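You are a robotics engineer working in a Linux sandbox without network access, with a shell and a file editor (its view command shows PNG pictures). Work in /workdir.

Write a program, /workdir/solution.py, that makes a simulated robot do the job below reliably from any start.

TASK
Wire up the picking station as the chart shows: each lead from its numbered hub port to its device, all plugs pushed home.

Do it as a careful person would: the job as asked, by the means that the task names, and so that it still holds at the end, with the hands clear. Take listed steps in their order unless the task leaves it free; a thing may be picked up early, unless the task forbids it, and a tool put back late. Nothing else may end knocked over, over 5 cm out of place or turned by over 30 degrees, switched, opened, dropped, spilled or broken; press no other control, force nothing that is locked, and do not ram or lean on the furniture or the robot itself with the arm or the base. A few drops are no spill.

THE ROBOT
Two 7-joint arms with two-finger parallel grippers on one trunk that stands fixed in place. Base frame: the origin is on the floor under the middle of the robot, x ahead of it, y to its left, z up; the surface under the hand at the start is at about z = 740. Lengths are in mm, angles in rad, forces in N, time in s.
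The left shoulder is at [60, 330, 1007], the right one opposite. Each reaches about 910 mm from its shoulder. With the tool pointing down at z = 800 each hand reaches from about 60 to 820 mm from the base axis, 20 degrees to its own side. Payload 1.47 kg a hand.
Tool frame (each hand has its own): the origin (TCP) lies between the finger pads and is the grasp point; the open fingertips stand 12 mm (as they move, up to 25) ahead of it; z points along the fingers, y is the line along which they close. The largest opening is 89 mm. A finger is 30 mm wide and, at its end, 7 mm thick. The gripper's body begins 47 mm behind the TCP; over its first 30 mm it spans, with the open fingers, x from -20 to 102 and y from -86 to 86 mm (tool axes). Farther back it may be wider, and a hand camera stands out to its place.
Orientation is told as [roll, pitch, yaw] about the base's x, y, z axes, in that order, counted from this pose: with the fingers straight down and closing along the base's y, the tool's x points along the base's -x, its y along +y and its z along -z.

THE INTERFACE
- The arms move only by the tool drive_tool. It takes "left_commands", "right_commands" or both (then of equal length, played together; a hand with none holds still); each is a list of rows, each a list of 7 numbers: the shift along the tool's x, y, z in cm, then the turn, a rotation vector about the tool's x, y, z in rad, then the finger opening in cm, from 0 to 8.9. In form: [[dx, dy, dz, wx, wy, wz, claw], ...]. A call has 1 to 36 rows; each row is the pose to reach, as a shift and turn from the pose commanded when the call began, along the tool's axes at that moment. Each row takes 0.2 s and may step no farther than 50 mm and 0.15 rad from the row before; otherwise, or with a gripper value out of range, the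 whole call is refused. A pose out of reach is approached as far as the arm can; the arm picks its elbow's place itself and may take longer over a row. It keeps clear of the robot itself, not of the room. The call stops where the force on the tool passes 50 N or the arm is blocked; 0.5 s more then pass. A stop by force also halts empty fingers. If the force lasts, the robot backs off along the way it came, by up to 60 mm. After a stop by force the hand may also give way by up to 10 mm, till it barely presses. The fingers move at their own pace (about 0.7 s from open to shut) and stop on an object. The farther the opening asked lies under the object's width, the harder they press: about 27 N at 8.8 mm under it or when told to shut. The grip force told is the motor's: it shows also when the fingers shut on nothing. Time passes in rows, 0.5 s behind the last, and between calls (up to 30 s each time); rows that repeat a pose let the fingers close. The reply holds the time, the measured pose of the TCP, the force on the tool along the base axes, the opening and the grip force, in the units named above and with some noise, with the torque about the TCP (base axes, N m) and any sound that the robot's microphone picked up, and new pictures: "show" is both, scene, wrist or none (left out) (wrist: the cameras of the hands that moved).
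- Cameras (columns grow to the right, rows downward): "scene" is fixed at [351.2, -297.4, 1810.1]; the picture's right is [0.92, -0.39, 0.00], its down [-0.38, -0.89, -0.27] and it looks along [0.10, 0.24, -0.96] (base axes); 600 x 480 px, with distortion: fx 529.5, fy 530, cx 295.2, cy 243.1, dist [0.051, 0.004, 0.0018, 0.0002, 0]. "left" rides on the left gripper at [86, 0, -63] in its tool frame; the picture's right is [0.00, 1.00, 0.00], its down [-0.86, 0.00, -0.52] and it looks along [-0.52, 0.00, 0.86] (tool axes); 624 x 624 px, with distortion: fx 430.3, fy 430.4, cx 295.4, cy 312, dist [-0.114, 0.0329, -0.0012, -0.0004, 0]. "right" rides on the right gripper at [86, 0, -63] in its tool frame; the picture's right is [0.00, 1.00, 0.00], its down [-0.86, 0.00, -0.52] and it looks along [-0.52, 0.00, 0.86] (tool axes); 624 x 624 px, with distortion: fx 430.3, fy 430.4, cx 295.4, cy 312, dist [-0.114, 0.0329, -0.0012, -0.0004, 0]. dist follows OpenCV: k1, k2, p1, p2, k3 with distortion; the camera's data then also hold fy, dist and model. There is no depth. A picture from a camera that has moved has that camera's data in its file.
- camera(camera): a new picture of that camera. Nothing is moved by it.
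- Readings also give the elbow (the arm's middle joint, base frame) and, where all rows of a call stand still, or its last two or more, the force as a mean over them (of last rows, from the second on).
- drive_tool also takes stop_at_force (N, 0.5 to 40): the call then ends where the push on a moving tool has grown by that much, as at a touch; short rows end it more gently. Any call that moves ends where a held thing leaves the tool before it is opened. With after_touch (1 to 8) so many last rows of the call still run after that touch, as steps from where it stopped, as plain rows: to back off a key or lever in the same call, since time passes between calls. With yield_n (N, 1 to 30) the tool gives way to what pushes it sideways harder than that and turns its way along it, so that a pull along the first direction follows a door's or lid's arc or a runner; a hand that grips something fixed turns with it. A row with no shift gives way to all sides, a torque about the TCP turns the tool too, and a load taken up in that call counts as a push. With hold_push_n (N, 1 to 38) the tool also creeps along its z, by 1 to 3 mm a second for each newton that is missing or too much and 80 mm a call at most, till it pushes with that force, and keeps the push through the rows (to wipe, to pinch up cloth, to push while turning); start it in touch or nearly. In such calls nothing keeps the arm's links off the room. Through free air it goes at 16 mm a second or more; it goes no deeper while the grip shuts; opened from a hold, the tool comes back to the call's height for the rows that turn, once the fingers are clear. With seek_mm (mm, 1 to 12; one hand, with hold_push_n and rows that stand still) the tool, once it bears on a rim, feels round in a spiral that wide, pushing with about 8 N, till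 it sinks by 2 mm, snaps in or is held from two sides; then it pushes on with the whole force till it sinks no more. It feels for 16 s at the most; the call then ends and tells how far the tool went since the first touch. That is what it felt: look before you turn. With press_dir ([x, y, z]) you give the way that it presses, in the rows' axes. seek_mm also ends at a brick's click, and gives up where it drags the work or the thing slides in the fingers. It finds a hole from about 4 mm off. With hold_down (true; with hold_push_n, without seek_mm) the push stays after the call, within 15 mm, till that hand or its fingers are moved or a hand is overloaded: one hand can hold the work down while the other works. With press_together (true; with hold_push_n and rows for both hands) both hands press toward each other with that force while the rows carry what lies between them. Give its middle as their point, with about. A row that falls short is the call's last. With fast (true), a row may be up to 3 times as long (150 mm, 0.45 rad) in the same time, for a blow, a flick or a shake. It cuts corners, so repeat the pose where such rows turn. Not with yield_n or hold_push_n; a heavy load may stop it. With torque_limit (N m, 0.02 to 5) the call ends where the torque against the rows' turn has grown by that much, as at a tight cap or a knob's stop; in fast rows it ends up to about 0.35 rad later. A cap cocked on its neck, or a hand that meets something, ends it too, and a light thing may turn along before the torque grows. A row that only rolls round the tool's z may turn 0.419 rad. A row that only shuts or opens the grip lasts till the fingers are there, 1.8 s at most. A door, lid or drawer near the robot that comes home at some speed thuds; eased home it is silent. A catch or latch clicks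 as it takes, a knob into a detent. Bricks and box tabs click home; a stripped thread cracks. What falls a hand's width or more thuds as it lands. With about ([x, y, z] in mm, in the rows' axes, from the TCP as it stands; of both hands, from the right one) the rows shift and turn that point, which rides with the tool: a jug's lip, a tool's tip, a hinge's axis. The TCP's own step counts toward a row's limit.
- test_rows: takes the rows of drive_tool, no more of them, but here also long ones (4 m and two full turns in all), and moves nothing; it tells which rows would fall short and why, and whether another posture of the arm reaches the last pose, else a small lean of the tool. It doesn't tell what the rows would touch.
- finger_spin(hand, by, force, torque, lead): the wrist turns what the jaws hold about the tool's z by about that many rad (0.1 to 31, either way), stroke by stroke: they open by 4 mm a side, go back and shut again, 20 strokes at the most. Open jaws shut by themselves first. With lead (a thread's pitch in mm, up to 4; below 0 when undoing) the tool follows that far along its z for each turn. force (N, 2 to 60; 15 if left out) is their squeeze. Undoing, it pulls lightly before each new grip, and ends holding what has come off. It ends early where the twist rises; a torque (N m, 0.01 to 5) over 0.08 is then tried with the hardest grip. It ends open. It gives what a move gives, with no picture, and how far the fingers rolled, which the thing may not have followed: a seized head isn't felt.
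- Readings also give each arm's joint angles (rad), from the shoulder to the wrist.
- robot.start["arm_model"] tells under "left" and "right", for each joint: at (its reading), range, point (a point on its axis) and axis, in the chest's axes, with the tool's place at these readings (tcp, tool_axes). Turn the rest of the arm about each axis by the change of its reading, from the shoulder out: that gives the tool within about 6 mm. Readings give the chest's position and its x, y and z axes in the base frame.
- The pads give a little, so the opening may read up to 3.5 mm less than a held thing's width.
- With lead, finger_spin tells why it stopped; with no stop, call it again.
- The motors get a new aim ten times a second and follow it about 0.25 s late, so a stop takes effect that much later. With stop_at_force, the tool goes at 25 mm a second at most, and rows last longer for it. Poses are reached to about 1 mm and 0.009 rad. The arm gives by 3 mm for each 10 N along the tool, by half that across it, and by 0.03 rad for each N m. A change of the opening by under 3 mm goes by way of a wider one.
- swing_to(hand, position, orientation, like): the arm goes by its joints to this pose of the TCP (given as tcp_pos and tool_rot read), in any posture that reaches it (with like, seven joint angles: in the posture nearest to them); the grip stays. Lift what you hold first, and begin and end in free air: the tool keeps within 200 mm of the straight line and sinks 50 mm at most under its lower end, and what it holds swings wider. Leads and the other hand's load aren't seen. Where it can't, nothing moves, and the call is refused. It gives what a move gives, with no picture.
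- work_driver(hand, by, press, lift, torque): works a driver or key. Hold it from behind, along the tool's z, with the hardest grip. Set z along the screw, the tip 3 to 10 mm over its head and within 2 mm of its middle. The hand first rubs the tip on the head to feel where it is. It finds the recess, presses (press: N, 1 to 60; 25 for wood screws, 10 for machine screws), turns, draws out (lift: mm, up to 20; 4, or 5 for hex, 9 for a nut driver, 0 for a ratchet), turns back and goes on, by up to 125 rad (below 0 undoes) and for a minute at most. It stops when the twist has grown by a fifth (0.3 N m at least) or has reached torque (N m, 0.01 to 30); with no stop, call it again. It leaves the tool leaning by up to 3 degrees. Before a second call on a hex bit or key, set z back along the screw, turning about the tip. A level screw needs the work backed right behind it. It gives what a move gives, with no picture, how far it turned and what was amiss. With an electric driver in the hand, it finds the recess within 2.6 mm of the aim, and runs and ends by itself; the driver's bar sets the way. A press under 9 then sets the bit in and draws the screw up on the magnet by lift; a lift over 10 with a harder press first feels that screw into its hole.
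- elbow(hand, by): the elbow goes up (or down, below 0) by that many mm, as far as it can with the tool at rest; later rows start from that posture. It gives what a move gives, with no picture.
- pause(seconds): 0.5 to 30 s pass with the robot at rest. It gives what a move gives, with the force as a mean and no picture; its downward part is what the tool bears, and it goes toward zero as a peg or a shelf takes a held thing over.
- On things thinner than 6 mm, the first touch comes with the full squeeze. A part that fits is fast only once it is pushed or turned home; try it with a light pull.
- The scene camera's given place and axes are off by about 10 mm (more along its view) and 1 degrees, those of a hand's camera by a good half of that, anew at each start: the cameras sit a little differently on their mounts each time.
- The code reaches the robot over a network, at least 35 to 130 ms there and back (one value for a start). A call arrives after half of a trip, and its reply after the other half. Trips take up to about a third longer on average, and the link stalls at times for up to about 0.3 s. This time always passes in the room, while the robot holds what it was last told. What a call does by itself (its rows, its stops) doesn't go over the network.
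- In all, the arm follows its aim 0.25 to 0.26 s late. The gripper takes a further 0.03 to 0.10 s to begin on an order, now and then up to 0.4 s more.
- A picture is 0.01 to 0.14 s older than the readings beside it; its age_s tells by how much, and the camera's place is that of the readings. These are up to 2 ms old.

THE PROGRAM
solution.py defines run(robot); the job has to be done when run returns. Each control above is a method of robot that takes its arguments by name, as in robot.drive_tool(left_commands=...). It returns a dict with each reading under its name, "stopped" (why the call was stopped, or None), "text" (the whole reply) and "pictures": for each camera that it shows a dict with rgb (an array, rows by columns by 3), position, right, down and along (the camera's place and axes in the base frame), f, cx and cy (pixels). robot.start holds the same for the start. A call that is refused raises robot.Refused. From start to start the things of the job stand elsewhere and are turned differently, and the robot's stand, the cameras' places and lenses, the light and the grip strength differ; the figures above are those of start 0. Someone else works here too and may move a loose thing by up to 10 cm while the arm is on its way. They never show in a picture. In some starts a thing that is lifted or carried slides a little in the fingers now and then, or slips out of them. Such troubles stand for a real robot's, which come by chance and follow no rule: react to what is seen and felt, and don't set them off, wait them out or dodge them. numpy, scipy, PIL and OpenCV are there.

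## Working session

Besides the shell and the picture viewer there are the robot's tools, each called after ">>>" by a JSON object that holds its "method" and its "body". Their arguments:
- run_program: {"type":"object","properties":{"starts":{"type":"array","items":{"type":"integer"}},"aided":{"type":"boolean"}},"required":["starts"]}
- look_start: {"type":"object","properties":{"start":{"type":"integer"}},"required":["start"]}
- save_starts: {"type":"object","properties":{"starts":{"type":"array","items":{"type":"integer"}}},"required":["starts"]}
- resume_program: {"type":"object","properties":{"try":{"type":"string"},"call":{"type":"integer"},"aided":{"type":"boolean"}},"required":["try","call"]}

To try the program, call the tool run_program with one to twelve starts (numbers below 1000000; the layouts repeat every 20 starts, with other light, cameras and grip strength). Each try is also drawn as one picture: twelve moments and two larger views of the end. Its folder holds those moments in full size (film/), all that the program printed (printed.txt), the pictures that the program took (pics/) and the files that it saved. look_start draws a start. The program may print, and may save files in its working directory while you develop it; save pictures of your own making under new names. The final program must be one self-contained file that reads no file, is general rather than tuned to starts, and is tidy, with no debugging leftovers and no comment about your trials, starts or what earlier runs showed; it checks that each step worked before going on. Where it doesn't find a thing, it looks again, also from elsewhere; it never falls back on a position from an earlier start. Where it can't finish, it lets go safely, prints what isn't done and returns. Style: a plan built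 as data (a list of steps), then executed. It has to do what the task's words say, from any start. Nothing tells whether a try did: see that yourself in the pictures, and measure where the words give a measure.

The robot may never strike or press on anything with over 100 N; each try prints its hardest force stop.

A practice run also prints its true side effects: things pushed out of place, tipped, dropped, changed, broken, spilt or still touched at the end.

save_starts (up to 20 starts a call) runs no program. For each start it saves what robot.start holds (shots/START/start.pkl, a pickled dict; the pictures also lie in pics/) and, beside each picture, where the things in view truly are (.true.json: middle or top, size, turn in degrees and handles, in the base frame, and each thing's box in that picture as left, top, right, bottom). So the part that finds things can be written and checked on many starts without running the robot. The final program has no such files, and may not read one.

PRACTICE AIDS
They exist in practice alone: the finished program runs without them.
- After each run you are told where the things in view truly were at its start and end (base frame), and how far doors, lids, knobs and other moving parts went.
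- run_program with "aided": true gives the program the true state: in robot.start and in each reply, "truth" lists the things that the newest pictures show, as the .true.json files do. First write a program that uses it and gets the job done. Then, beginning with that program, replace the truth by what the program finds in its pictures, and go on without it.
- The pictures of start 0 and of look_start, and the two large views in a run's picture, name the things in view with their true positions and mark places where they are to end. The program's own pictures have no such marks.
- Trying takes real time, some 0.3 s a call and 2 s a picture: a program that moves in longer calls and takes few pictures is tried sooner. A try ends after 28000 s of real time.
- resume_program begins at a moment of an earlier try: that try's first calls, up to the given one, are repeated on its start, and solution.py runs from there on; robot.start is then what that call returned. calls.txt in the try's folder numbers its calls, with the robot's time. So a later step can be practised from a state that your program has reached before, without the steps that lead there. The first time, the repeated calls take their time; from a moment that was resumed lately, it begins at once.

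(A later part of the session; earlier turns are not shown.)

```bash
cd /workdir/dev; cat p2_see.py
```

```text
# ---------------------------------------------------------------- pictures

class View:
    """A hand camera's picture, with the error of the camera's mount taken out."""

    def __init__(self, picture, mount=np.zeros(6)):
        self.picture = picture
        self.rgb = picture["rgb"]
        axes = np.stack([picture["right"], picture["down"], picture["along"]], 1)
        self.eye = picture["position"] + axes @ mount[:3]
        self.axes = axes @ Rotation.from_rotvec(mount[3:]).as_matrix()
        self.focal = np.array([picture["f"], picture.get("fy", picture["f"])])
        self.centre = np.array([picture["cx"], picture["cy"]])
        self.lens = np.asarray(picture.get("dist", np.zeros(5)), float)
        self.labels = None
        self.distances = {}

    def distort(self, x, y):
        k1, k2, p1, p2, k3 = self.lens
        r2 = x * x + y * y
        radial = 1 + r2 * (k1 + r2 * (k2 + r2 * k3))
        return np.stack([x * radial + 2 * p1 * x * y + p2 * (r2 + 2 * x * x),
                         y * radial + 2 * p2 * x * y + p1 * (r2 + 2 * y * y)], -1)

    def project(self, points):
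        """Pixel (column, row) and mm per pixel of each point."""
        local = (points - self.eye) @ self.axes
        depth = np.maximum(local[..., 2], 1.0)
        pixels = self.distort(local[..., 0] / depth, local[..., 1] / depth) * self.focal + self.centre
        return pixels, depth / self.focal[0]

    def rays(self, pixels):
        seen = (np.asarray(pixels, float) - self.centre) / self.focal
        flat = seen.copy()
        for _ in range(8):
            flat += seen - self.distort(flat[..., 0], flat[..., 1])
        return np.concatenate([flat, np.ones_like(flat[..., :1])], -1) @ self.axes.T

    def on_level(self, pixels, z):
        rays = self.rays(pixels)
        return self.eye + rays * (z - self.eye[2]) / np.minimum(rays[..., 2:], -1e-3)

    def label_at(self, pixels):
        rows, columns = self.labels.shape
        column, row = np.rint(pixels[..., 0]), np.rint(pixels[..., 1])
        inside = (column >= 0) & (column < columns) & (row >= 0) & (row < rows)
        found = self.labels[np.clip(row, 0, rows - 1).astype(int), np.clip(column, 0, columns - 1).astype(int)]
        return np.where(inside, found, HIDDEN)

    def shows_other_lead(self, points, colour):
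        labels = self.label_at(self.project(points)[0])
        return (labels > HIDDEN) & (labels != LABEL[colour])

    def hull(self, points):
        """A mask of the pixels that the points' convex hull covers."""
        mask = np.zeros(self.rgb.shape[:2], np.uint8)
        pixels = np.clip(self.project(points)[0], -2000, 2000)
        cv2.fillConvexPoly(mask, cv2.convexHull(np.rint(pixels).astype(np.int32)), 1)
        return mask > 0

    def classify(self, station):
        """Label each pixel as bare table, a lead's colour, or hidden by something else."""
        rows, columns = self.rgb.shape[:2]
        rgb = cv2.GaussianBlur(self.rgb.astype(np.float32), (0, 0), 0.7)
        grid = np.stack(np.meshgrid(np.arange(1.5, columns, 4), np.arange(1.5, rows, 4)), -1)
        ground = self.on_level(grid, station.table + BODY[2])
        ahead = station.in_front(ground)
        bench = (ahead > 0) & (np.linalg.norm(ground - station.pose[:3], axis=-1) < 800)
        bench &= ~station.hides(ground, self.eye)
        small = cv2.resize(rgb, bench.shape[::-1], interpolation=cv2.INTER_AREA)
        sample = small[bench & (ahead < BENCH_DEPTH)]
        if len(sample) < 200:
            sample = small.reshape(-1, 3)
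        grey = np.median(sample[sample.mean(1) > 0.55 * np.percentile(sample.mean(1), 80)], 0)

        rgb /= grey
        hue, saturation, value = cv2.split(cv2.cvtColor(rgb, cv2.COLOR_RGB2HSV))
        bench = cv2.resize(bench.astype(np.uint8), (columns, rows), interpolation=cv2.INTER_NEAREST) > 0
        neutral = bench & (saturation < 0.22) & (value > 0.4)
        brightness = rgb.mean(-1)
        relative = brightness / table_brightness(brightness, neutral)
        self.labels = np.where(bench & (value > 0.4) & (saturation < 0.3), BARE, HIDDEN).astype(np.uint8)
        self.labels[neutral & (relative > 1.2)] = LABEL["white"]
        for colour, (first, last, least) in HUES.items():
            own = ((hue - first) % 360 < last - first) & (saturation > least) & (value > 0.33)
            if colour == "blue":  # the hub is a duller blue
                own &= bench | (saturation > 0.5)
            self.labels[own] = LABEL[colour]
        return self

    def hide(self, points, colour):
        self.labels[self.hull(points) & (self.labels == LABEL[colour])] = HIDDEN
        self.distances.pop(colour, None)

    def probe(self, points, colour):
        """How far outside this colour's patches each point appears (mm), and the label there."""
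        if colour not in self.distances:
            own = (self.labels == LABEL[colour]).astype(np.uint8)
            outside = cv2.distanceTransform(1 - own, cv2.DIST_L2, 5)
            inside = cv2.distanceTransform(own, cv2.DIST_L2, 5)
            signed = np.where(own > 0, 0.5 - inside, np.minimum(outside, 200) - 0.5)
            self.distances[colour] = cv2.GaussianBlur(signed.astype(np.float32), (0, 0), 0.8)
        pixels, scale = self.project(points)
        distance = ndimage.map_coordinates(
            self.distances[colour], [pixels[..., 1], pixels[..., 0]], order=1, mode="nearest")
        return distance * scale, self.label_at(pixels)


def table_brightness(brightness, neutral):
    """The bare table's brightness around each pixel, with the white lead left out."""
    size = (brightness.shape[1] // 4, brightness.shape[0] // 4)
    small = cv2.resize(brightness, size, interpolation=cv2.INTER_AREA)
    usable = cv2.resize(neutral.astype(np.float32), size, interpolation=cv2.INTER_AREA) > 0.99
    level = np.ones_like(small)
    for sigma in (20, 10, 7):
        weight = (usable & (small < 1.17 * level)).astype(np.float32)
        level = (cv2.GaussianBlur(small * weight, (0, 0), sigma) + 0.01 * level) / (
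            cv2.GaussianBlur(weight, (0, 0), sigma) + 0.01)
    window = np.ones((23, 23), np.uint8)
    darkest = cv2.erode(np.where(usable, small, 9).astype(np.float32), window)
    level = np.maximum(level, cv2.dilate(np.where(darkest < 9, darkest, 0).astype(np.float32), window))
    return cv2.resize(level, brightness.shape[::-1], interpolation=cv2.INTER_LINEAR)


# ---------------------------------------------------------------- finding the station

def dark_holes(rgb):
    """The middle pixels of the dark spots that a light plate surrounds."""
    grey = cv2.GaussianBlur(rgb.astype(np.float32).mean(2), (0, 0), 0.6)
    rows, columns = grey.shape
    found = []
    for threshold in (22, 30, 40, 52, 66, 82, 100, 120, 145):
        count, blobs, stats, centres = cv2.connectedComponentsWithStats((grey < threshold).astype(np.uint8))
        for i in range(1, count):
            x, y, w, h, area = stats[i]
            compact = area >= max(3, 0.5 * w * h) and max(w, h) <= min(70, 3.8 * min(w, h))
            if not compact or min(x, y, columns - x - w, rows - y - h) < 8:
                continue
            if any(np.hypot(*(centres[i] - other)) < max(w, h) / 2 + 1 for other in found):
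                continue
            window = np.s_[y - 8:y + h + 8, x - 8:x + w + 8]
            patch, blob = grey[window], blobs[window] == i
            away = cv2.distanceTransform((~blob).astype(np.uint8), cv2.DIST_L2, 3)
            rim = min(6.0, max(2.5, 0.25 * min(w, h) + 1.5))
            ring = patch[(away > rim) & (away <= rim + 1.5)]
            dark, light = np.percentile(patch[blob], 20), np.median(ring)
            if np.percentile(ring, 5) < 0.8 * light or light < max(1.8 * dark, dark + 25):
                continue
            weight = np.clip(2 * (light - patch) / (light - dark) - 0.5, 0, 1) * (away <= rim)
            found.append(np.array(ndimage.center_of_mass(weight))[::-1] + [x - 8, y - 8])
    return np.reshape(found, (-1, 2))


def recognise_station(view):
    """Match the row of sockets in a picture from afar: (sockets matched, station)."""
    points = view.on_level(dark_holes(view.rgb), TABLE_LEVEL + SOCKET_HEIGHT)[:, :2]
    points = points[np.linalg.norm(points - view.eye[:2], axis=1) < 900]
    lefts = np.array(list(SOCKETS.values()), float)
    best, station = 0.0, None
        length = np.linalg.norm(a - b)
        if length < 130 or a[1] - b[1] < 0.8 * length:
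            continue
        for i, j in zip(*np.nonzero(np.abs((lefts[:, None] - lefts) / length - 1) < 0.06)):
            leftward = (a - b) / (lefts[i] - lefts[j])
            middle = a - lefts[i] * leftward
            gaps = np.linalg.norm((middle + lefts[:, None] * leftward)[:, None] - points, axis=-1).min(1)
            score = np.maximum(1 - (gaps / 7) ** 2, 0).sum()
            if score > best:
                best = score
                station = Station(*middle, TABLE_LEVEL, np.arctan2(-leftward[0], leftward[1]))
    return best, station


def match_holes(view, pixels, station, within):
    """Pairs of a socket's index and the pixel of its hole."""
    rays = view.rays(pixels)
    ahead = (station.pose[:3] - view.eye) @ station.inward / np.maximum(rays @ station.inward, 1e-3)
    points = view.eye + rays * ahead[:, None]
    pairs = []
    for index, hole in enumerate(station.holes()):
        gaps = np.linalg.norm(points - hole, axis=1)
        if len(gaps) and gaps.min() < within:
            pairs.append((index, pixels[gaps.argmin()]))
    return pairs


def adjust(station, mounts, sightings, leeway, wobble=0.0):
    """Fit the station's place on the table and both cameras' mounts to the holes seen.

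    A sighting is (side, picture, pairs); leeway is that of the table's level, and
    wobble that of each picture's pose, as a share of a mount's.
    Returns the station, the mounts and the usual error in pixels.
    """
    sides = list(mounts)
    slack = np.array([6, 6, 6, 0.012, 0.012, 0.012])
    noise = 0.1 if wobble else 0.5  # pixels

    def unpack(x):
        shifts = x[4:].reshape(-1, 6) * slack
        return Station(*x[:4]), dict(zip(sides, shifts)), shifts[len(sides):] * wobble

    def errors(x):
        fitted, fitted_mounts, wobbles = unpack(x)
        holes = fitted.holes()
        return np.concatenate([
            (View(picture, fitted_mounts[side] + shift).project(holes[[i for i, _ in pairs]])[0]
             - [pixel for _, pixel in pairs]).ravel()
            for (side, picture, pairs), shift in itertools.zip_longest(sightings, wobbles, fillvalue=0)])

    def residuals(x):
        return np.r_[errors(x) / noise, x[4:], (x[2] - station.table) / leeway]

    x = np.concatenate([station.pose[[0, 1, 2, 5]], *(mounts[side] / slack for side in sides),
                        np.zeros(6 * len(sightings) if wobble else 0)])
    for loss in ("soft_l1", "cauchy"):
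        x = least_squares(residuals, x, loss=loss, f_scale=2, x_scale="jac", max_nfev=30).x
    return (*unpack(x)[:2], np.median(np.abs(errors(x))))


# ---------------------------------------------------------------- finding plugs

def body_edges():
    """Points along the body's twelve edges, with the normals of the two faces at each."""
    points, first, second = [], [], []
    unit = np.eye(3)
    for along, count in enumerate((7, 5, 3)):
        b, c = [axis for axis in range(3) if axis != along]
        for sign_b, sign_c, t in itertools.product((-1, 1), (-1, 1), np.linspace(-0.85, 0.85, count)):
            points.append((t * unit[along] + sign_b * unit[b] + sign_c * unit[c]) * (BODY - ROUNDING))
            first.append(sign_b * unit[b])
            second.append(sign_c * unit[c])
    return np.array(points), np.array(first), np.array(second)


EDGE_POINTS, EDGE_FIRST, EDGE_SECOND = body_edges()
BOOT_AXIS = lattice([-16.0, -18.0, -20.0, -22.0, -23.5, -27.0], [0], [0])
BOOT_RADII = np.array([3.3, 3.05, 2.8, 2.55, 2.35, 2.0])
CORE_POINTS = np.r_[lattice([-11, -4, 4, 11], [-4.5, 0, 4.5], [5.5]), BOOT_AXIS]
BODY_CORNERS = lattice((-1, 1), (-1, 1), (-1, 1)) * BODY


def outline(poses, view, colour):
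    """For plugs at these poses: points on the outline in the plug's frame, and which of them show."""
    rotations = turn(poses[:, 3:])
    eyes = np.einsum("ni,nij->nj", view.eye - poses[:, :3], rotations)[:, None]
    sight = eyes - EDGE_POINTS
    a, b = (sight * EDGE_FIRST).sum(-1), (sight * EDGE_SECOND).sum(-1)
    if colour == "white":  # only the faces that look upward are brighter than the table
        a, b = (np.where(rotations[:, 2] @ normals.T > 0.5, facing, np.minimum(facing, -0.7 * np.abs(other)))
                for normals, facing, other in ((EDGE_FIRST, a, b), (EDGE_SECOND, b, a)))
    outward = np.abs(b)[..., None] * EDGE_FIRST + np.abs(a)[..., None] * EDGE_SECOND
    outward /= np.hypot(a, b)[..., None] + 1e-9
    body = EDGE_POINTS + ROUNDING * outward
    length, width, height = TIPS[colour]
    tip = np.array([BODY[0] + length + 0.5, width / 2 + 0.7, height / 2 + 0.7])
    body_shows = ((a * b < 0)
                  & ~crosses_box(body, sight, np.array([-50, -4.2, -4.2]), np.array([-BODY[0], 4.2, 4.2]), -1, 1)
                  & ~crosses_box(body, sight, np.array([BODY[0], -tip[1], -tip[2]]), tip))
    across = np.cross([1, 0, 0], eyes)
    across /= np.linalg.norm(across, axis=-1, keepdims=True)
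    boot = np.concatenate([BOOT_AXIS + sign * BOOT_RADII[:, None] * across for sign in (-1, 1)], 1)
    boot_shows = ~crosses_box(boot, eyes - boot, -BODY - 0.7, BODY + 0.7, -1, 1)
    return np.concatenate([body, boot], 1), np.concatenate([body_shows, boot_shows], 1)


def place_all(poses, points):
    return poses[:, None, :3] + points @ turn(poses[:, 3:]).transpose(0, 2, 1)


def misfit(poses, views, colour, limit=2.0):
    """From 0, where a plug at the pose explains the pictures, to 1."""
    poses = np.atleast_2d(poses)
    total = np.zeros(len(poses))
    for view in views:
        points, shows = outline(poses, view, colour)
        distance, label = view.probe(place_all(poses, points), colour)
        covered = (label != BARE) & (label != LABEL[colour])
        edge = np.minimum(np.abs(distance) / limit, np.where(covered, 0.55, np.where(distance < 0, 0.8, 1)))
        label = view.probe(place_all(poses, CORE_POINTS), colour)[1]
        core = np.where(label == LABEL[colour], 0, np.where(label == BARE, 1, 0.55))
        total += 0.7 * (edge * shows).sum(1) / np.maximum(shows.sum(1), 1) + 0.3 * core.mean(1)
    return total / len(views)


def refine(pose, views, colour, spread, frame=np.zeros(6)):
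    """Pull the plug's outline onto the colour's edges. pose is in frame; spread is each number's leeway."""
    spread = np.asarray(spread, float)
    steps = np.r_[np.zeros((1, 6)), np.diag([0.2, 0.2, 0.2, 0.02, 0.015, 0.015])]
    start = np.array(pose, float)
    change = np.zeros(6)  # in units of spread
    for scale in (3.0, 3.0, 2.0, 2.0, 1.5, 1.2, 1.0, 0.8, 0.8, 0.8):
        tried = start + change * spread + steps
        rotations = turn(frame[3:]) @ turn(tried[:, 3:])
        tried = np.c_[place(frame, tried[:, :3]), Rotation.from_matrix(rotations).as_euler("xyz")]
        normal, gradient = np.eye(6), change.copy()
        for view in views:
            points, shows = outline(tried[:1], view, colour)
            distance, label = view.probe(place_all(tried, points[shows]), colour)
            usable = (label[0] == BARE) | (label[0] == LABEL[colour]) | (distance[0] < 0.5 * scale)
            weight = usable / (1 + (distance[0] / scale) ** 2) ** 2 / 0.6 ** 2
            slope = (distance[1:] - distance[0]) * (spread / np.diag(steps[1:]))[:, None]
            normal += (slope * weight) @ slope.T
            gradient += (slope * weight) @ distance[0]
        change -= np.linalg.solve(normal, gradient)
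    return start + change * spread


FLAT = (20, 20, 0, 0, 0, 1.0)  # leeway of a plug that lies flat on the table
LOOSE = (20, 20, 6, 0.25, 0.15, 1.0)
DOUBTFUL = 0.33  # misfit


@dataclass
class Plug:
    colour: str
    pose: np.ndarray
    misfit: float

    def gap(self, point):
        return np.linalg.norm(self.pose[:2] - point[:2])

    def to_the_left(self, point):
        return unplace(self.pose * [1, 1, 1, 0, 0, 1], point[:3])[1]


def distinct(fits, worst):
    """The best two fits that are not of the same plug."""
    plugs = []
    for plug in sorted(fits, key=lambda fit: fit.misfit):
        if plug.misfit < worst and all(plug.gap(other.pose) > 13.5 for other in plugs):
            plugs.append(plug)
    return plugs[:2]


def find_plugs(view, colour, station, near=None, within=np.inf):
    """Up to two plugs of this colour that lie on the table, the best match first."""
    level = station.table + BODY[2]
    own = view.labels == LABEL[colour]
    solid = own | ((view.labels > HIDDEN) & (view.labels != LABEL["white"]))
    thickness = cv2.distanceTransform(solid.astype(np.uint8), cv2.DIST_L2, 5)
    rows, columns = np.nonzero(own & (thickness > 2.5))
    centres = view.on_level(np.c_[columns, rows], level)
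    local = station.local(centres)
    thickness = thickness[rows, columns] * view.project(centres)[1]
    keep = ((thickness > 4.6) & (thickness < 22) & (local[:, 0] < -6) & (local[:, 0] > -BENCH_DEPTH - 60)
            & (np.abs(local[:, 1]) < 650))
    if near is not None:
        keep &= np.linalg.norm(centres[:, :2] - near[:2], axis=1) < within
    spots = np.unique(np.rint(centres[keep, :2] / 3), axis=0) * 3
    if not len(spots):
        return []
    spots = spots[::len(spots) // 400 + 1]
    headings = np.arange(24) * np.pi / 12
    poses = np.zeros((len(spots) * len(headings), 6))
    poses[:, :2], poses[:, 2], poses[:, 5] = np.repeat(spots, len(headings), 0), level, np.tile(headings, len(spots))
    rough = misfit(poses, [view], colour, limit=4.0)

    fits = []
    while len(fits) < 8 and rough.min() < 0.6:
        start = poses[rough.argmin()]
        pose = refine(start, [view], colour, FLAT)
        fits.append(Plug(colour, pose, misfit(pose, [view], colour)[0]))
        alike = (np.linalg.norm(poses[:, :2] - start[:2], axis=1) < 9) & (np.abs(wrap(poses[:, 5] - start[5])) < 1)
        rough[alike] = 1
    return distinct(fits, 0.5)


def measure_plug(plug, views, station):
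    """Fit a plug to several pictures: flat on the table, unless a tilted pose is clearly better."""
    flat = np.r_[plug.pose[:2], station.table + BODY[2], 0, 0, plug.pose[5]]
    flat = refine(flat, views, plug.colour, FLAT)
    best = Plug(plug.colour, flat, misfit(flat, views, plug.colour)[0])
    bar = best.misfit - 0.04
    if best.misfit < 0.13:
        return best
    for up, roll in ((0, 0), (2, -0.6), (2, 0.6), (2, np.pi / 2), (9, 0), (20, 0)):
        pose = refine(flat + [0, 0, up, roll, 0, 0], views, plug.colour, LOOSE)
        sunk = station.table - (place(pose, BODY_CORNERS)[:, 2].min() + 0.5)
        pose = lifted(pose, max(sunk, 0))
        pose[3] = wrap(2 * pose[3]) / 2
        score = misfit(pose, views, plug.colour)[0]
        if score < bar:
            best, bar = Plug(plug.colour, pose, score), score
    return best


def measure_plugs(views, colour, station, near):
    """The plugs of this colour near a place, as all the close views show them."""
    guesses = sorted((guess for view in views for guess in find_plugs(view, colour, station, near, 70)),
                     key=lambda guess: guess.misfit)
    fits = []
    for guess in guesses:
        if not any(guess.gap(fit.pose) < 4 and abs(wrap(guess.pose[5] - fit.pose[5])) < 0.3 for fit in fits):
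            fits.append(measure_plug(guess, views, station))
    return distinct(fits, 0.42)


def sticks_out(view, colour, seat):
    """How far a plug stands out from its seat, going by its rear edge; None if it does not show there."""
    outs = np.arange(-3, 12, 0.25)
    rear = lattice(-BODY[0] - outs, np.arange(-12, 13), [BODY[2] - 0.4])

    def width(ahead):
        labels = view.label_at(view.project(place(seat, rear + [ahead, 0, 0]))[0])
        return (labels == LABEL[colour]).reshape(len(outs), -1).sum(1)

    drop = np.mean([width(step) - width(-step) for step in (0.25, 0.75, 1.5, 3)], 0)
    return outs[drop.argmax()] if drop.max() > 5 else None


# ---------------------------------------------------------------- following cables

STRIDE = 4.0
BENDS = np.array([-0.5, -0.28, -0.12, 0, 0.12, 0.28, 0.5])  # from one stride to the next


def follow_cable(view, plug, other_end, station):
    """A point for each mm from the plug's front to that of the other end, as if all lay on the table; or None."""
    axis = lattice(np.arange(BODY[0], BOOT_END - 3, -1), [0], [0])
    first, last = (view.on_level(view.project(place(pose, axis))[0], station.table + CABLE_RADIUS)
                   for pose in (plug.pose, other_end))
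    paths, headings, costs = first[None, -1:], plug.pose[5:] + np.pi, np.zeros(1)
    least, best = 50.0, None
    for length in np.arange(STRIDE, 1.3 * CABLE_LENGTH, STRIDE):
        parents = np.repeat(np.arange(len(costs)), len(BENDS))
        headings = (headings[:, None] + BENDS).ravel()
        points = paths[parents, -1] + STRIDE * np.c_[np.cos(headings), np.sin(headings), 0 * headings]
        distance, label = view.probe(points, plug.colour)
        astray = np.minimum(np.interp(distance, [-2, -0.1, 1, 4], [0, 0.15, 1.5, 4]), np.where(label == BARE, 4, 1.5))
        costs = (costs[:, None] + 3 * BENDS ** 2).ravel() + astray
        order = costs.argsort()
        cells = np.rint(np.c_[points[:, :2] / 1.5, wrap(headings) / 0.25])[order]
        kept = order[np.sort(np.unique(cells, axis=0, return_index=True)[1])[:300]]
        paths = np.concatenate([paths[parents[kept]], points[kept, None]], 1)
        headings, costs = headings[kept], costs[kept]
        there = np.linalg.norm(paths[:, -1] - last[-1], axis=1) < 5
        totals = np.where(there, costs + abs(length - CABLE_LENGTH) / 4, np.inf)
        if totals.min() < least:
            least, best = totals.min(), np.r_[paths[totals.argmin()], last[-1:]]
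    follow_cable.cost = least  # DEV
    if best is None:
        return None
    return np.concatenate([first[:-1], *np.linspace(best[:-1], best[1:], 4, endpoint=False, axis=1), last[::-1]])


def passes_under(view, cable, colour, station):
    """How many mm along the cable it goes under the finished lead of this colour, each time that it does."""
    covered = (view.label_at(view.project(cable)[0]) == LABEL[colour]) & (station.beside_loop(colour, cable) < 1.3)
    runs = ndimage.find_objects(ndimage.label(ndimage.binary_closing(covered, np.ones(4)))[0])
    return [(run.start + run.stop) // 2 for run, in runs if run.stop - run.start > 1]
```

```bash
cd /workdir/dev; cat p3_hand.py
```

```text
# ---------------------------------------------------------------- moving a hand

class Hand:
    """One arm with its gripper and camera. Its yaw counts on past half a turn, as the wrist is wound."""

    def __init__(self, robot, side):
        self.robot, self.side = robot, side
        self.sign = 1 if side == "left" else -1
        self.shoulder = SHOULDER * [1, self.sign, 1]
        self.mount = np.zeros(6)
        self.opening = WIDE_OPEN
        self.read(robot.start)
        self.aim = self.pose  # the pose that the arm is taken to be commanded to

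    def call(self, control, **arguments):
        try:
            return getattr(self.robot, control)(**arguments)
        except self.robot.Refused as refusal:
            raise Trouble(f"the robot refused {control}: {refusal}") from None

    def read(self, reply):
        self.joints = np.array(reply[f"{self.side}_joint angles"])
        self.pose = np.r_[reply[f"{self.side}_tcp_pos"], reply[f"{self.side}_tool_rot"]]
        wound = self.middle_yaw(self.pose) + self.sign * self.joints[6]
        self.pose[5] = wound + wrap(self.pose[5] - wound)
        self.width = reply[f"{self.side}_width"]
        self.force = np.array(reply.get(f"{self.side}_mean force", reply[f"{self.side}_force"]))
        return reply

    def middle_yaw(self, pose):
        x, y, _ = pose[:3] - self.shoulder
        return np.arctan2(y, x) + self.sign * WRIST_MIDDLE

    def span(self, pose):
        """From the shoulder to the wrist's centre, with the hand at this pose."""
        up = turn(pose[3:])[:, 2]
        span = pose[:3] + WRIST_BACK * up - self.shoulder
        across = span - (span @ up) * up
        return span - WRIST_ASIDE * across / np.linalg.norm(across)

    def reaches(self, pose):
        return (FULL_SPAN[0] < np.linalg.norm(self.span(pose)) < FULL_SPAN[1]
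                and abs(wrap(pose[5] - self.middle_yaw(pose))) < WRIST_PLAY)

    def carries(self, start, end):
        """Whether the hand gets from one pose to the other without turning the long way round."""
        return self.reaches(start) and self.reaches(end) and abs(self.wound(end)[5] - self.wound(start)[5]) < 3.6

    def strain(self, pose):
        """Grows with the way to the pose, and steeply where the arm is folded, stretched out or near the other."""
        span = np.linalg.norm(self.span(pose))
        return span / 300 + abs(span - np.clip(span, *EASY_SPAN)) / 10 + max(-self.sign * pose[1] - 180, 0) / 15

    def within_reach(self, pose):
        span = self.span(pose)
        length = np.linalg.norm(span)
        return pose + np.r_[span * (np.clip(length, *EASY_SPAN) / length - 1), 0, 0, 0]

    def wound(self, pose):
        """The same pose, with the yaw that the wrist can get to."""
        middle = self.middle_yaw(pose)
        return np.r_[pose[:5], middle + wrap(pose[5] - middle)]

    def drive(self, poses, show="none", **options):
        axes = turn(self.aim[3:]) @ TOOL_AXES
        rows = [[*((pose[:3] - self.aim[:3]) @ axes / 10).tolist(),
                 *Rotation.from_matrix(axes.T @ turn(pose[3:]) @ TOOL_AXES).as_rotvec().tolist(),
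                 self.opening / 10] for pose in poses]
        reply = self.read(self.call("drive_tool", **{f"{self.side}_commands": rows}, show=show, **options))
        arrived = not reply["stopped"] and self.is_at(poses[-1], 2.0)
        self.aim = 0.55 * poses[-1] + 0.45 * self.pose if arrived else self.pose
        return reply

    def move(self, *targets, step=40.0, hold=0, show="none", **options):
        """Go through the targets in straight lines. Returns the last reply; a stop ends the move."""
        while True:
            poses = [self.aim]
            for target in map(self.wound, targets):
                change = target - poses[-1]
                count = int(max(np.linalg.norm(change[:3]) / step, np.linalg.norm(change[3:]) / 0.13)) + 1
                poses += list(np.linspace(poses[-1], target, count + 1)[1:])
            poses = poses[1:]
            too_far = (i for i, pose in enumerate(poses) if i == 36 - hold or abs(pose[5] - self.pose[5]) > 2.8)
            count = next(too_far, None)
            if count is None:
                return self.drive(poses + poses[-1:] * hold, show, **options)
            reply = self.drive(poses[:count], **options)
            if reply["stopped"] or not self.is_at(poses[count - 1], 15):
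                return reply
            targets = poses[count:]

    def is_at(self, pose, within=4.0):
        error = pose - self.pose
        return np.linalg.norm(error[:3]) < within and np.abs(wrap(error[3:])).max() < 0.02 + 0.008 * within

    def go(self, *targets, within=4.0, **options):
        """Like move, but the hand has to arrive."""
        stopped = self.move(*targets, **options)["stopped"]
        if not stopped and not self.is_at(targets[-1], within) and self.is_at(targets[-1], 15):
            stopped = self.move(targets[-1], **options)["stopped"]
        if stopped or not self.is_at(targets[-1], within):
            raise Trouble(f"the {self.side} hand did not get to {targets[-1].round(2)}: {stopped or 'out of reach'}")

    def settle(self, pose):
        for _ in range(2):
            if not self.is_at(pose, 1.0):
                self.go(pose, hold=1)

    def grip(self, opening, show="none"):
        self.opening = opening
        return self.drive([self.aim] * 2, show)

    def give_way(self):
        """Follow the pull of a cable that has caught on the fingers, till it slackens."""
        for _ in range(4):
            pull = np.linalg.norm(self.force[:2])
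            if pull > 2.5:
                print("  give way", self.force)  # DEV
                self.move(self.pose + np.r_[12 * self.force[:2] / pull, 0, 0, 0, 0], step=6, hold=3, stop_at_force=4)

    def swing(self, pose, joints):
        """Go to the pose by the joints, into the posture that is nearest to these angles."""
        self.read(self.call("swing_to", hand=self.side, position=pose[:3].tolist(),
                            orientation=wrap(pose[3:]).tolist(), like=joints.tolist()))
        self.aim = self.pose

    def route(self, target):
        """The corners of a way to the target that stays above the station."""
        level = TABLE_LEVEL + TRAVEL_HEIGHT
        rise = [at_height(self.pose, level)] if self.pose[2] < level - 30 else []
        arrive = [at_height(target, level)] if target[2] < level - 30 else []
        return [*rise, *arrive, target]

    def approach(self, target):
        """Come down to the target from above, and stand exactly there."""
        self.go(*self.route(at_height(target, TABLE_LEVEL + TRAVEL_HEIGHT)), within=25)
        self.go(target, hold=1)
        self.settle(target)

    def look(self, pose):
        """Take a picture from this pose, or from as near to it as the arm gets."""
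        reply = self.move(*self.route(self.within_reach(pose)), hold=1, show="wrist")
        if reply["stopped"]:
            raise Trouble(f"the {self.side} hand met something: {reply['stopped']}")
        return self.view(reply)

    def view(self, reply=None):
        """The hand camera's picture in the reply, or else a new one."""
        if not reply or self.side not in reply.get("pictures", {}):
            reply = self.call("camera", camera=self.side)
        return View(reply["pictures"][self.side], self.mount)


# ---------------------------------------------------------------- choosing a grip

def gripper_shell(opening):
    """Points on the outside of the fingers, the gripper's body, the camera and the wrist, in the hand's frame."""
    z = np.arange(-FINGER_TIP, 76, 5)
    half_x = np.interp(z, [35, 47], [FINGER_HALF + 0.5, 22])
    half_y = np.interp(z, [-25, -10, 10, 20, 50], [*(opening / 2 + np.array([7, 13, 17, 34])), 67])
    sides = [np.c_[a * half_x, b * half_y, z] for a in (-1, 1) for b in (-1, 0, 1)]
    x = np.arange(-124.0, -20, 6)
    underside = np.interp(x, [-124, -106, -70, -20], [70, 42, 63, 85])
    camera = [np.c_[x, np.full(len(x), y), underside] for y in (-25, 0, 25)]
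    return np.concatenate([*sides, *camera, lattice((-45, 45), (-60, 60), (110, 150, 200, 250))])


def plug_points(colour):
    length, width, height = TIPS[colour]
    return np.r_[lattice(np.linspace(-1, 1, 12), np.linspace(-1, 1, 8), (0, 1)) * BODY,
                 lattice(np.arange(0, length + 1, 2) + BODY[0], (-width / 2, 0, width / 2), [height / 2]),
                 lattice(np.arange(BOOT_END, -BODY[0], 2), (-3, 0, 3), [3])]


def solid_clutter(plugs):
    """Points on these plugs, and the cost of each: if it is between or under the fingers, and if they brush it."""
    points = np.concatenate([np.zeros((0, 3))] + [place(plug.pose, plug_points(plug.colour)) for plug in plugs])
    return points, np.full((len(points), 2), 5.0)


def clutter_around(plug, views, others, station):
    """As solid_clutter, together with the cables near the plug: the places coloured in all the views."""
    grid = lattice(np.arange(-55, 36, 2.5), np.arange(-44, 45, 2), (4, 11, 15, 20, 26, 33, 41, 50))
    points = place(np.r_[plug.pose[:2], station.table, 0, 0, plug.pose[5]], grid)
    labels = np.array([view.label_at(view.project(points)[0]) for view in views])
    taken = np.zeros(len(points), bool)
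    x, y, _ = unplace(unrolled(plug.pose), points).T
    for colour, label in LABEL.items():
        shown = (labels > BARE).all(0) & ((labels == label).sum(0) >= 2)
        if colour == plug.colour:
            shown &= np.abs(y) > np.where(x > -BODY[0] - 3, BODY[1] + 2.5, 5.5)
        elif colour == "white":  # metal tips look white too
            shown &= (np.abs(y) > BODY[1]) | (x < BODY[0] - 3)
        taken |= shown
    solid, costs = solid_clutter(others)
    return np.r_[points[taken], solid], np.r_[np.where(grid[taken, 2:] < 5, [0.08, 0.02], [0.6, 0.06]), costs]


@dataclass(frozen=True)
class Hold:
    """A way to hold a plug."""
    part: str
    spot: tuple    # of the fingers' middle, along the plug and across it
    opening: float
    depths: tuple  # the least and the most that the fingertips go past the plug's axis
    cost: float


HOLDS = (
    Hold("sides", (-6.5, 0), PLUG_OPENING, (-1.5, 4.0), 0.0),
    Hold("sides", (-6.5, 0), 22, (-1.5, 4.0), 0.3),
    Hold("sides", (-6.5, 0), PLUG_OPENING, (-1.5, 1.2), 0.0),
    Hold("sides", (-6.5, 0), 22, (-1.5, 1.2), 0.3),
    Hold("sides", (8, 0), PLUG_OPENING, (-1.5, 4.0), 0.5),
    Hold("sides", (17, 0), 23, (-1.5, 1.2), 1.5),
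    Hold("boot", (-31, 0), 12, (2.0, 5.5), 1.0),
)
TILTS = lattice((0, 0.2, -0.2, 0.35, -0.35), (0, 0.17, 0.32, -0.17))  # roll and pitch of the hand
END_HOLDS = tuple(Hold("ends", (4, across), 50, (0.0, 5.7), 0.0) for across in (19.2, -19.2))  # with the fingers' edges
END_TILTS = lattice((0, 0.08, -0.08), (0, 0.17, 0.25, 0.32, -0.17, -0.25, -0.32))
WIDTHS = {"sides": (11.5, 22.0), "boot": (3.0, 9.5), "ends": (25.0, 43.0)}
SQUARE_GRIP = 18.3  # the most that the fingers stand apart when they lie flat on a plug's sides


@dataclass
class Grip:
    hand: Hand
    hold: Hold
    pose: np.ndarray
    spot: np.ndarray  # the plug's pose
    cost: float

    def held(self, plug, hand_pose):
        """Where the plug sits in the hand once the fingers have shut on it."""
        held = compose(invert(hand_pose), unrolled(plug.pose))
        if self.hold.part == "sides":
            return np.array([held[0], 0, held[2], 0, held[4], np.pi * round(held[5] / np.pi)])
        return held

    def plugs_in(self, plug, seat, station):
        """Whether the plug can go into this seat held like this."""
        if self.hold.part != "sides":
            return False
        grasp = invert(self.held(plug, self.pose))
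        poses = [compose(pose, grasp) for pose in np.linspace(before_socket(seat, plug.colour), seat, 3)]
        shell = gripper_shell(PLUG_OPENING)
        return all(self.hand.carries(self.pose, pose) and station.clearance(place(pose, shell)) > 2 for pose in poses)

    def likeness(self, other):
        """1 for the same grip, falling to 0 for one that differs clearly."""
        change = self.pose - other.pose
        distance = np.r_[change[:3] / 20, wrap(change[3:]) / 0.5]
        return np.exp(-distance @ distance) * (1 if self.hand is other.hand else 0.5)


def unrolled(pose):
    return pose * [1, 1, 1, 0, 1, 1]


def before_socket(seat, colour, gap=5.0):
    return compose(seat, np.array([-TIPS[colour][0] - gap, 0, 0, 0, 0, 0]))


def off_the_table(pose, opening, station):
    """The hand's pose, raised as far as the gripper needs to stay above the table."""
    return lifted(pose, max(station.table + 0.8 - place(pose, gripper_shell(opening))[:, 2].min(), 0))


def backed_off(pose, by):
    return np.r_[place(pose, [0, 0, by]), pose[3:]]


def grips_for(plug, hands, clutter, station):
    """The ways to take the plug from above, the best first."""
    points, costs = clutter
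    grips = []
    ways = list(itertools.product(HOLDS, TILTS, (np.pi, 0)))
    if station.in_front(plug.pose[:3]) < ELBOW_ROOM - 20:
        ways += itertools.product(END_HOLDS, END_TILTS, (np.pi / 2, -np.pi / 2))
    for hold, tilt, facing in ways:
        shell = gripper_shell(hold.opening)
        pose = compose(unrolled(plug.pose), np.array([*hold.spot, 0, 0, 0, facing]))
        pose[3:5] = np.clip(pose[3:5], -0.5, 0.5) + tilt
        rise = turn(pose[3:])[2]
        room = pose[2] - station.table - 0.8 - np.abs(rise[:2]) @ [FINGER_HALF, hold.opening / 2 + 7]
        depth = min(hold.depths[1], room / rise[2])
        bite = depth + (hold.part == "boot") * 12 * np.cos(facing) * np.sin(tilt[1])
        if bite < max(hold.depths[0], 10.5 * abs(tilt[0]) - 4.1):
            continue
        pose = backed_off(pose, FINGER_TIP - depth)
        if min(station.clearance(place(backed_off(pose, by), shell)) for by in (0, 20)) < 3:
            continue
        x, y, z = unplace(pose, points).T
        outside = np.abs(y) - hold.opening / 2
        met = ((np.abs(x) < FINGER_HALF + (-1.5 if hold.part == "ends" else 1.5)) & (z > -FINGER_TIP - 0.5)
               & (outside < np.interp(z, [-25, -10, 10, 20], [9, 15, 19, 36])))
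        crowding = np.where(outside < 6, *costs.T)[met].sum()
        cost = crowding + hold.cost + 0.5 * (facing == 0) + np.abs(tilt) @ [3, 2] + 0.05 * (4 - depth)
        grips += [Grip(hand, hold, pose, plug.pose, cost + hand.strain(pose))
                  for hand in hands if hand.reaches(pose)]
    return sorted(grips, key=lambda grip: grip.cost)


def free_spots(plug, view, station, begun):
    """Poses near the plug at which it would lie in the open and clear of the begun leads, the best first."""
    headings = np.r_[plug.pose[5], station.heading + np.array([-1.5, 0, 1.5])]
    shifts = lattice(np.arange(-160, 161, 10), np.arange(-160, 161, 10), headings)
    poses = np.zeros((len(shifts), 6))
    poses[:, :2], poses[:, 2], poses[:, 5] = plug.pose[:2] + shifts[:, :2], station.table + BODY[2], shifts[:, 2]
    footprint = place_all(poses, lattice(np.arange(-26, 27, 4), np.arange(-28, 29, 4), [-3]))
    labels = view.label_at(view.project(footprint)[0])
    vacated = (np.abs(unplace(plug.pose, footprint)[..., :2] - [-12, 0]) < [42, 11]).all(-1)
    taken = np.where(labels == HIDDEN, 0.15, labels > HIDDEN) * ~vacated
    ahead = station.in_front(poses[:, :3])
    tethers = np.linalg.norm([poses[:, :3] - station.seat(socket)[:3] for socket in CHART[plug.colour]], axis=-1)
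    cost = (30 * taken.mean(1) + np.maximum(85 - ahead, 0) / 10 + np.maximum(ahead - BENCH_DEPTH + 55, 0) / 6
            + np.maximum(tethers.max(0) - CABLE_LENGTH + 30, 0) / 20
            + np.linalg.norm(shifts[:, :2], axis=1) / 100 + np.abs(wrap(poses[:, 5] - plug.pose[5])) / 2)
    ways = np.linspace(plug.pose[:3], poses[:, :3], 50, axis=1)
    cost += 3 * view.shows_other_lead(ways - [0, 0, BODY[2] - CABLE_RADIUS], plug.colour).any(1)
    if plug.colour not in begun:  # leads that are wired before it sweep the table near the sockets
        cost += np.maximum(station.in_front(plug.pose[:3]) - ahead, 0) / 25
    for colour in begun - {plug.colour}:
        cost += np.interp(station.beside_loop(colour, poses[:, :3]), [0, 1.05, 1.12, 1.3], [10, 6, 1.5, 0])
    for twin in find_plugs(view, plug.colour, station):
        if 13.5 < twin.gap(plug.pose) < 120 and twin.misfit < DOUBTFUL:  # the stiff cable takes it along
            x, y, _ = (twin.pose[:3] - poses[:, :3]).T
            apart = np.sign(plug.to_the_left(twin.pose)) * (y * np.cos(poses[:, 5]) - x * np.sin(poses[:, 5]))
            leeway = max(BENCH_DEPTH - 50 - station.in_front(twin.pose[:3]), 0)
            outward = 0.6 * (ahead - station.in_front(plug.pose[:3]))
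            cost += np.clip(38 - apart, 0, 60) / 12 + np.maximum(outward - leeway, 0) / 8
    return poses[cost.argsort()]


def tugs_for(cable, crossing, colour, view, hands, station):
    """Ways to pinch a cable behind a crossing and draw its plug through: hand, first and last pose, the best first."""
    fingers = lattice(np.arange(-18, 19, 3), np.arange(-21, 22, 3), (0, 18, 36))
    shell = gripper_shell(CABLE_OPENING)
    tugs = []
    for at in range(crossing + 30, min(crossing + 150, len(cable) - 170), 8):
        along, away = cable[at + 10] - cable[at - 10], cable[at] - cable[crossing]
        pinch = np.r_[cable[at], 0, 0, np.arctan2(along[1], along[0])]
        rest = unplace(pinch, np.r_[cable[:at - 30], cable[at + 30:]])
        doubled = (np.abs(rest[:, :2]) < 18).all(1).any()
        for swerve, short in lattice(np.arange(-0.9, 1, 0.3), (0, 30, 60)):
            end = place(np.r_[cable[crossing], 0, 0, np.arctan2(away[1], away[0]) + swerve], [at + 45 - short, 0, 0])
            way = np.linspace(pinch, np.r_[end, pinch[3:]], 8)
            crowding = view.shows_other_lead(place_all(way, fingers), colour).mean(1)
            taut = np.linalg.norm(end - cable[-1]) - (len(cable) - at - 50)
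            if not 60 < station.in_front(end) < BENCH_DEPTH - 55:
                continue
            cost = (80 * crowding[0] + 30 * crowding.mean() + 5 * doubled + abs(swerve) + short / 20
                    + (at - crossing) / 100 + max(taut, 0) / 8)
            for facing, hand in itertools.product((0, HALF_TURN), hands):
                first = at_height(way[0] + facing, station.table + FINGER_TIP + 0.6)
                last = at_height(way[-1] + facing, first[2] + 14)
                if hand.carries(first, last) and min(station.clearance(place(p, shell)) for p in (first, last)) > 5:
                    tugs.append((cost + hand.strain(first) + hand.strain(last), hand, first, last))
    return [tug[1:] for tug in sorted(tugs, key=lambda tug: tug[0])]
```

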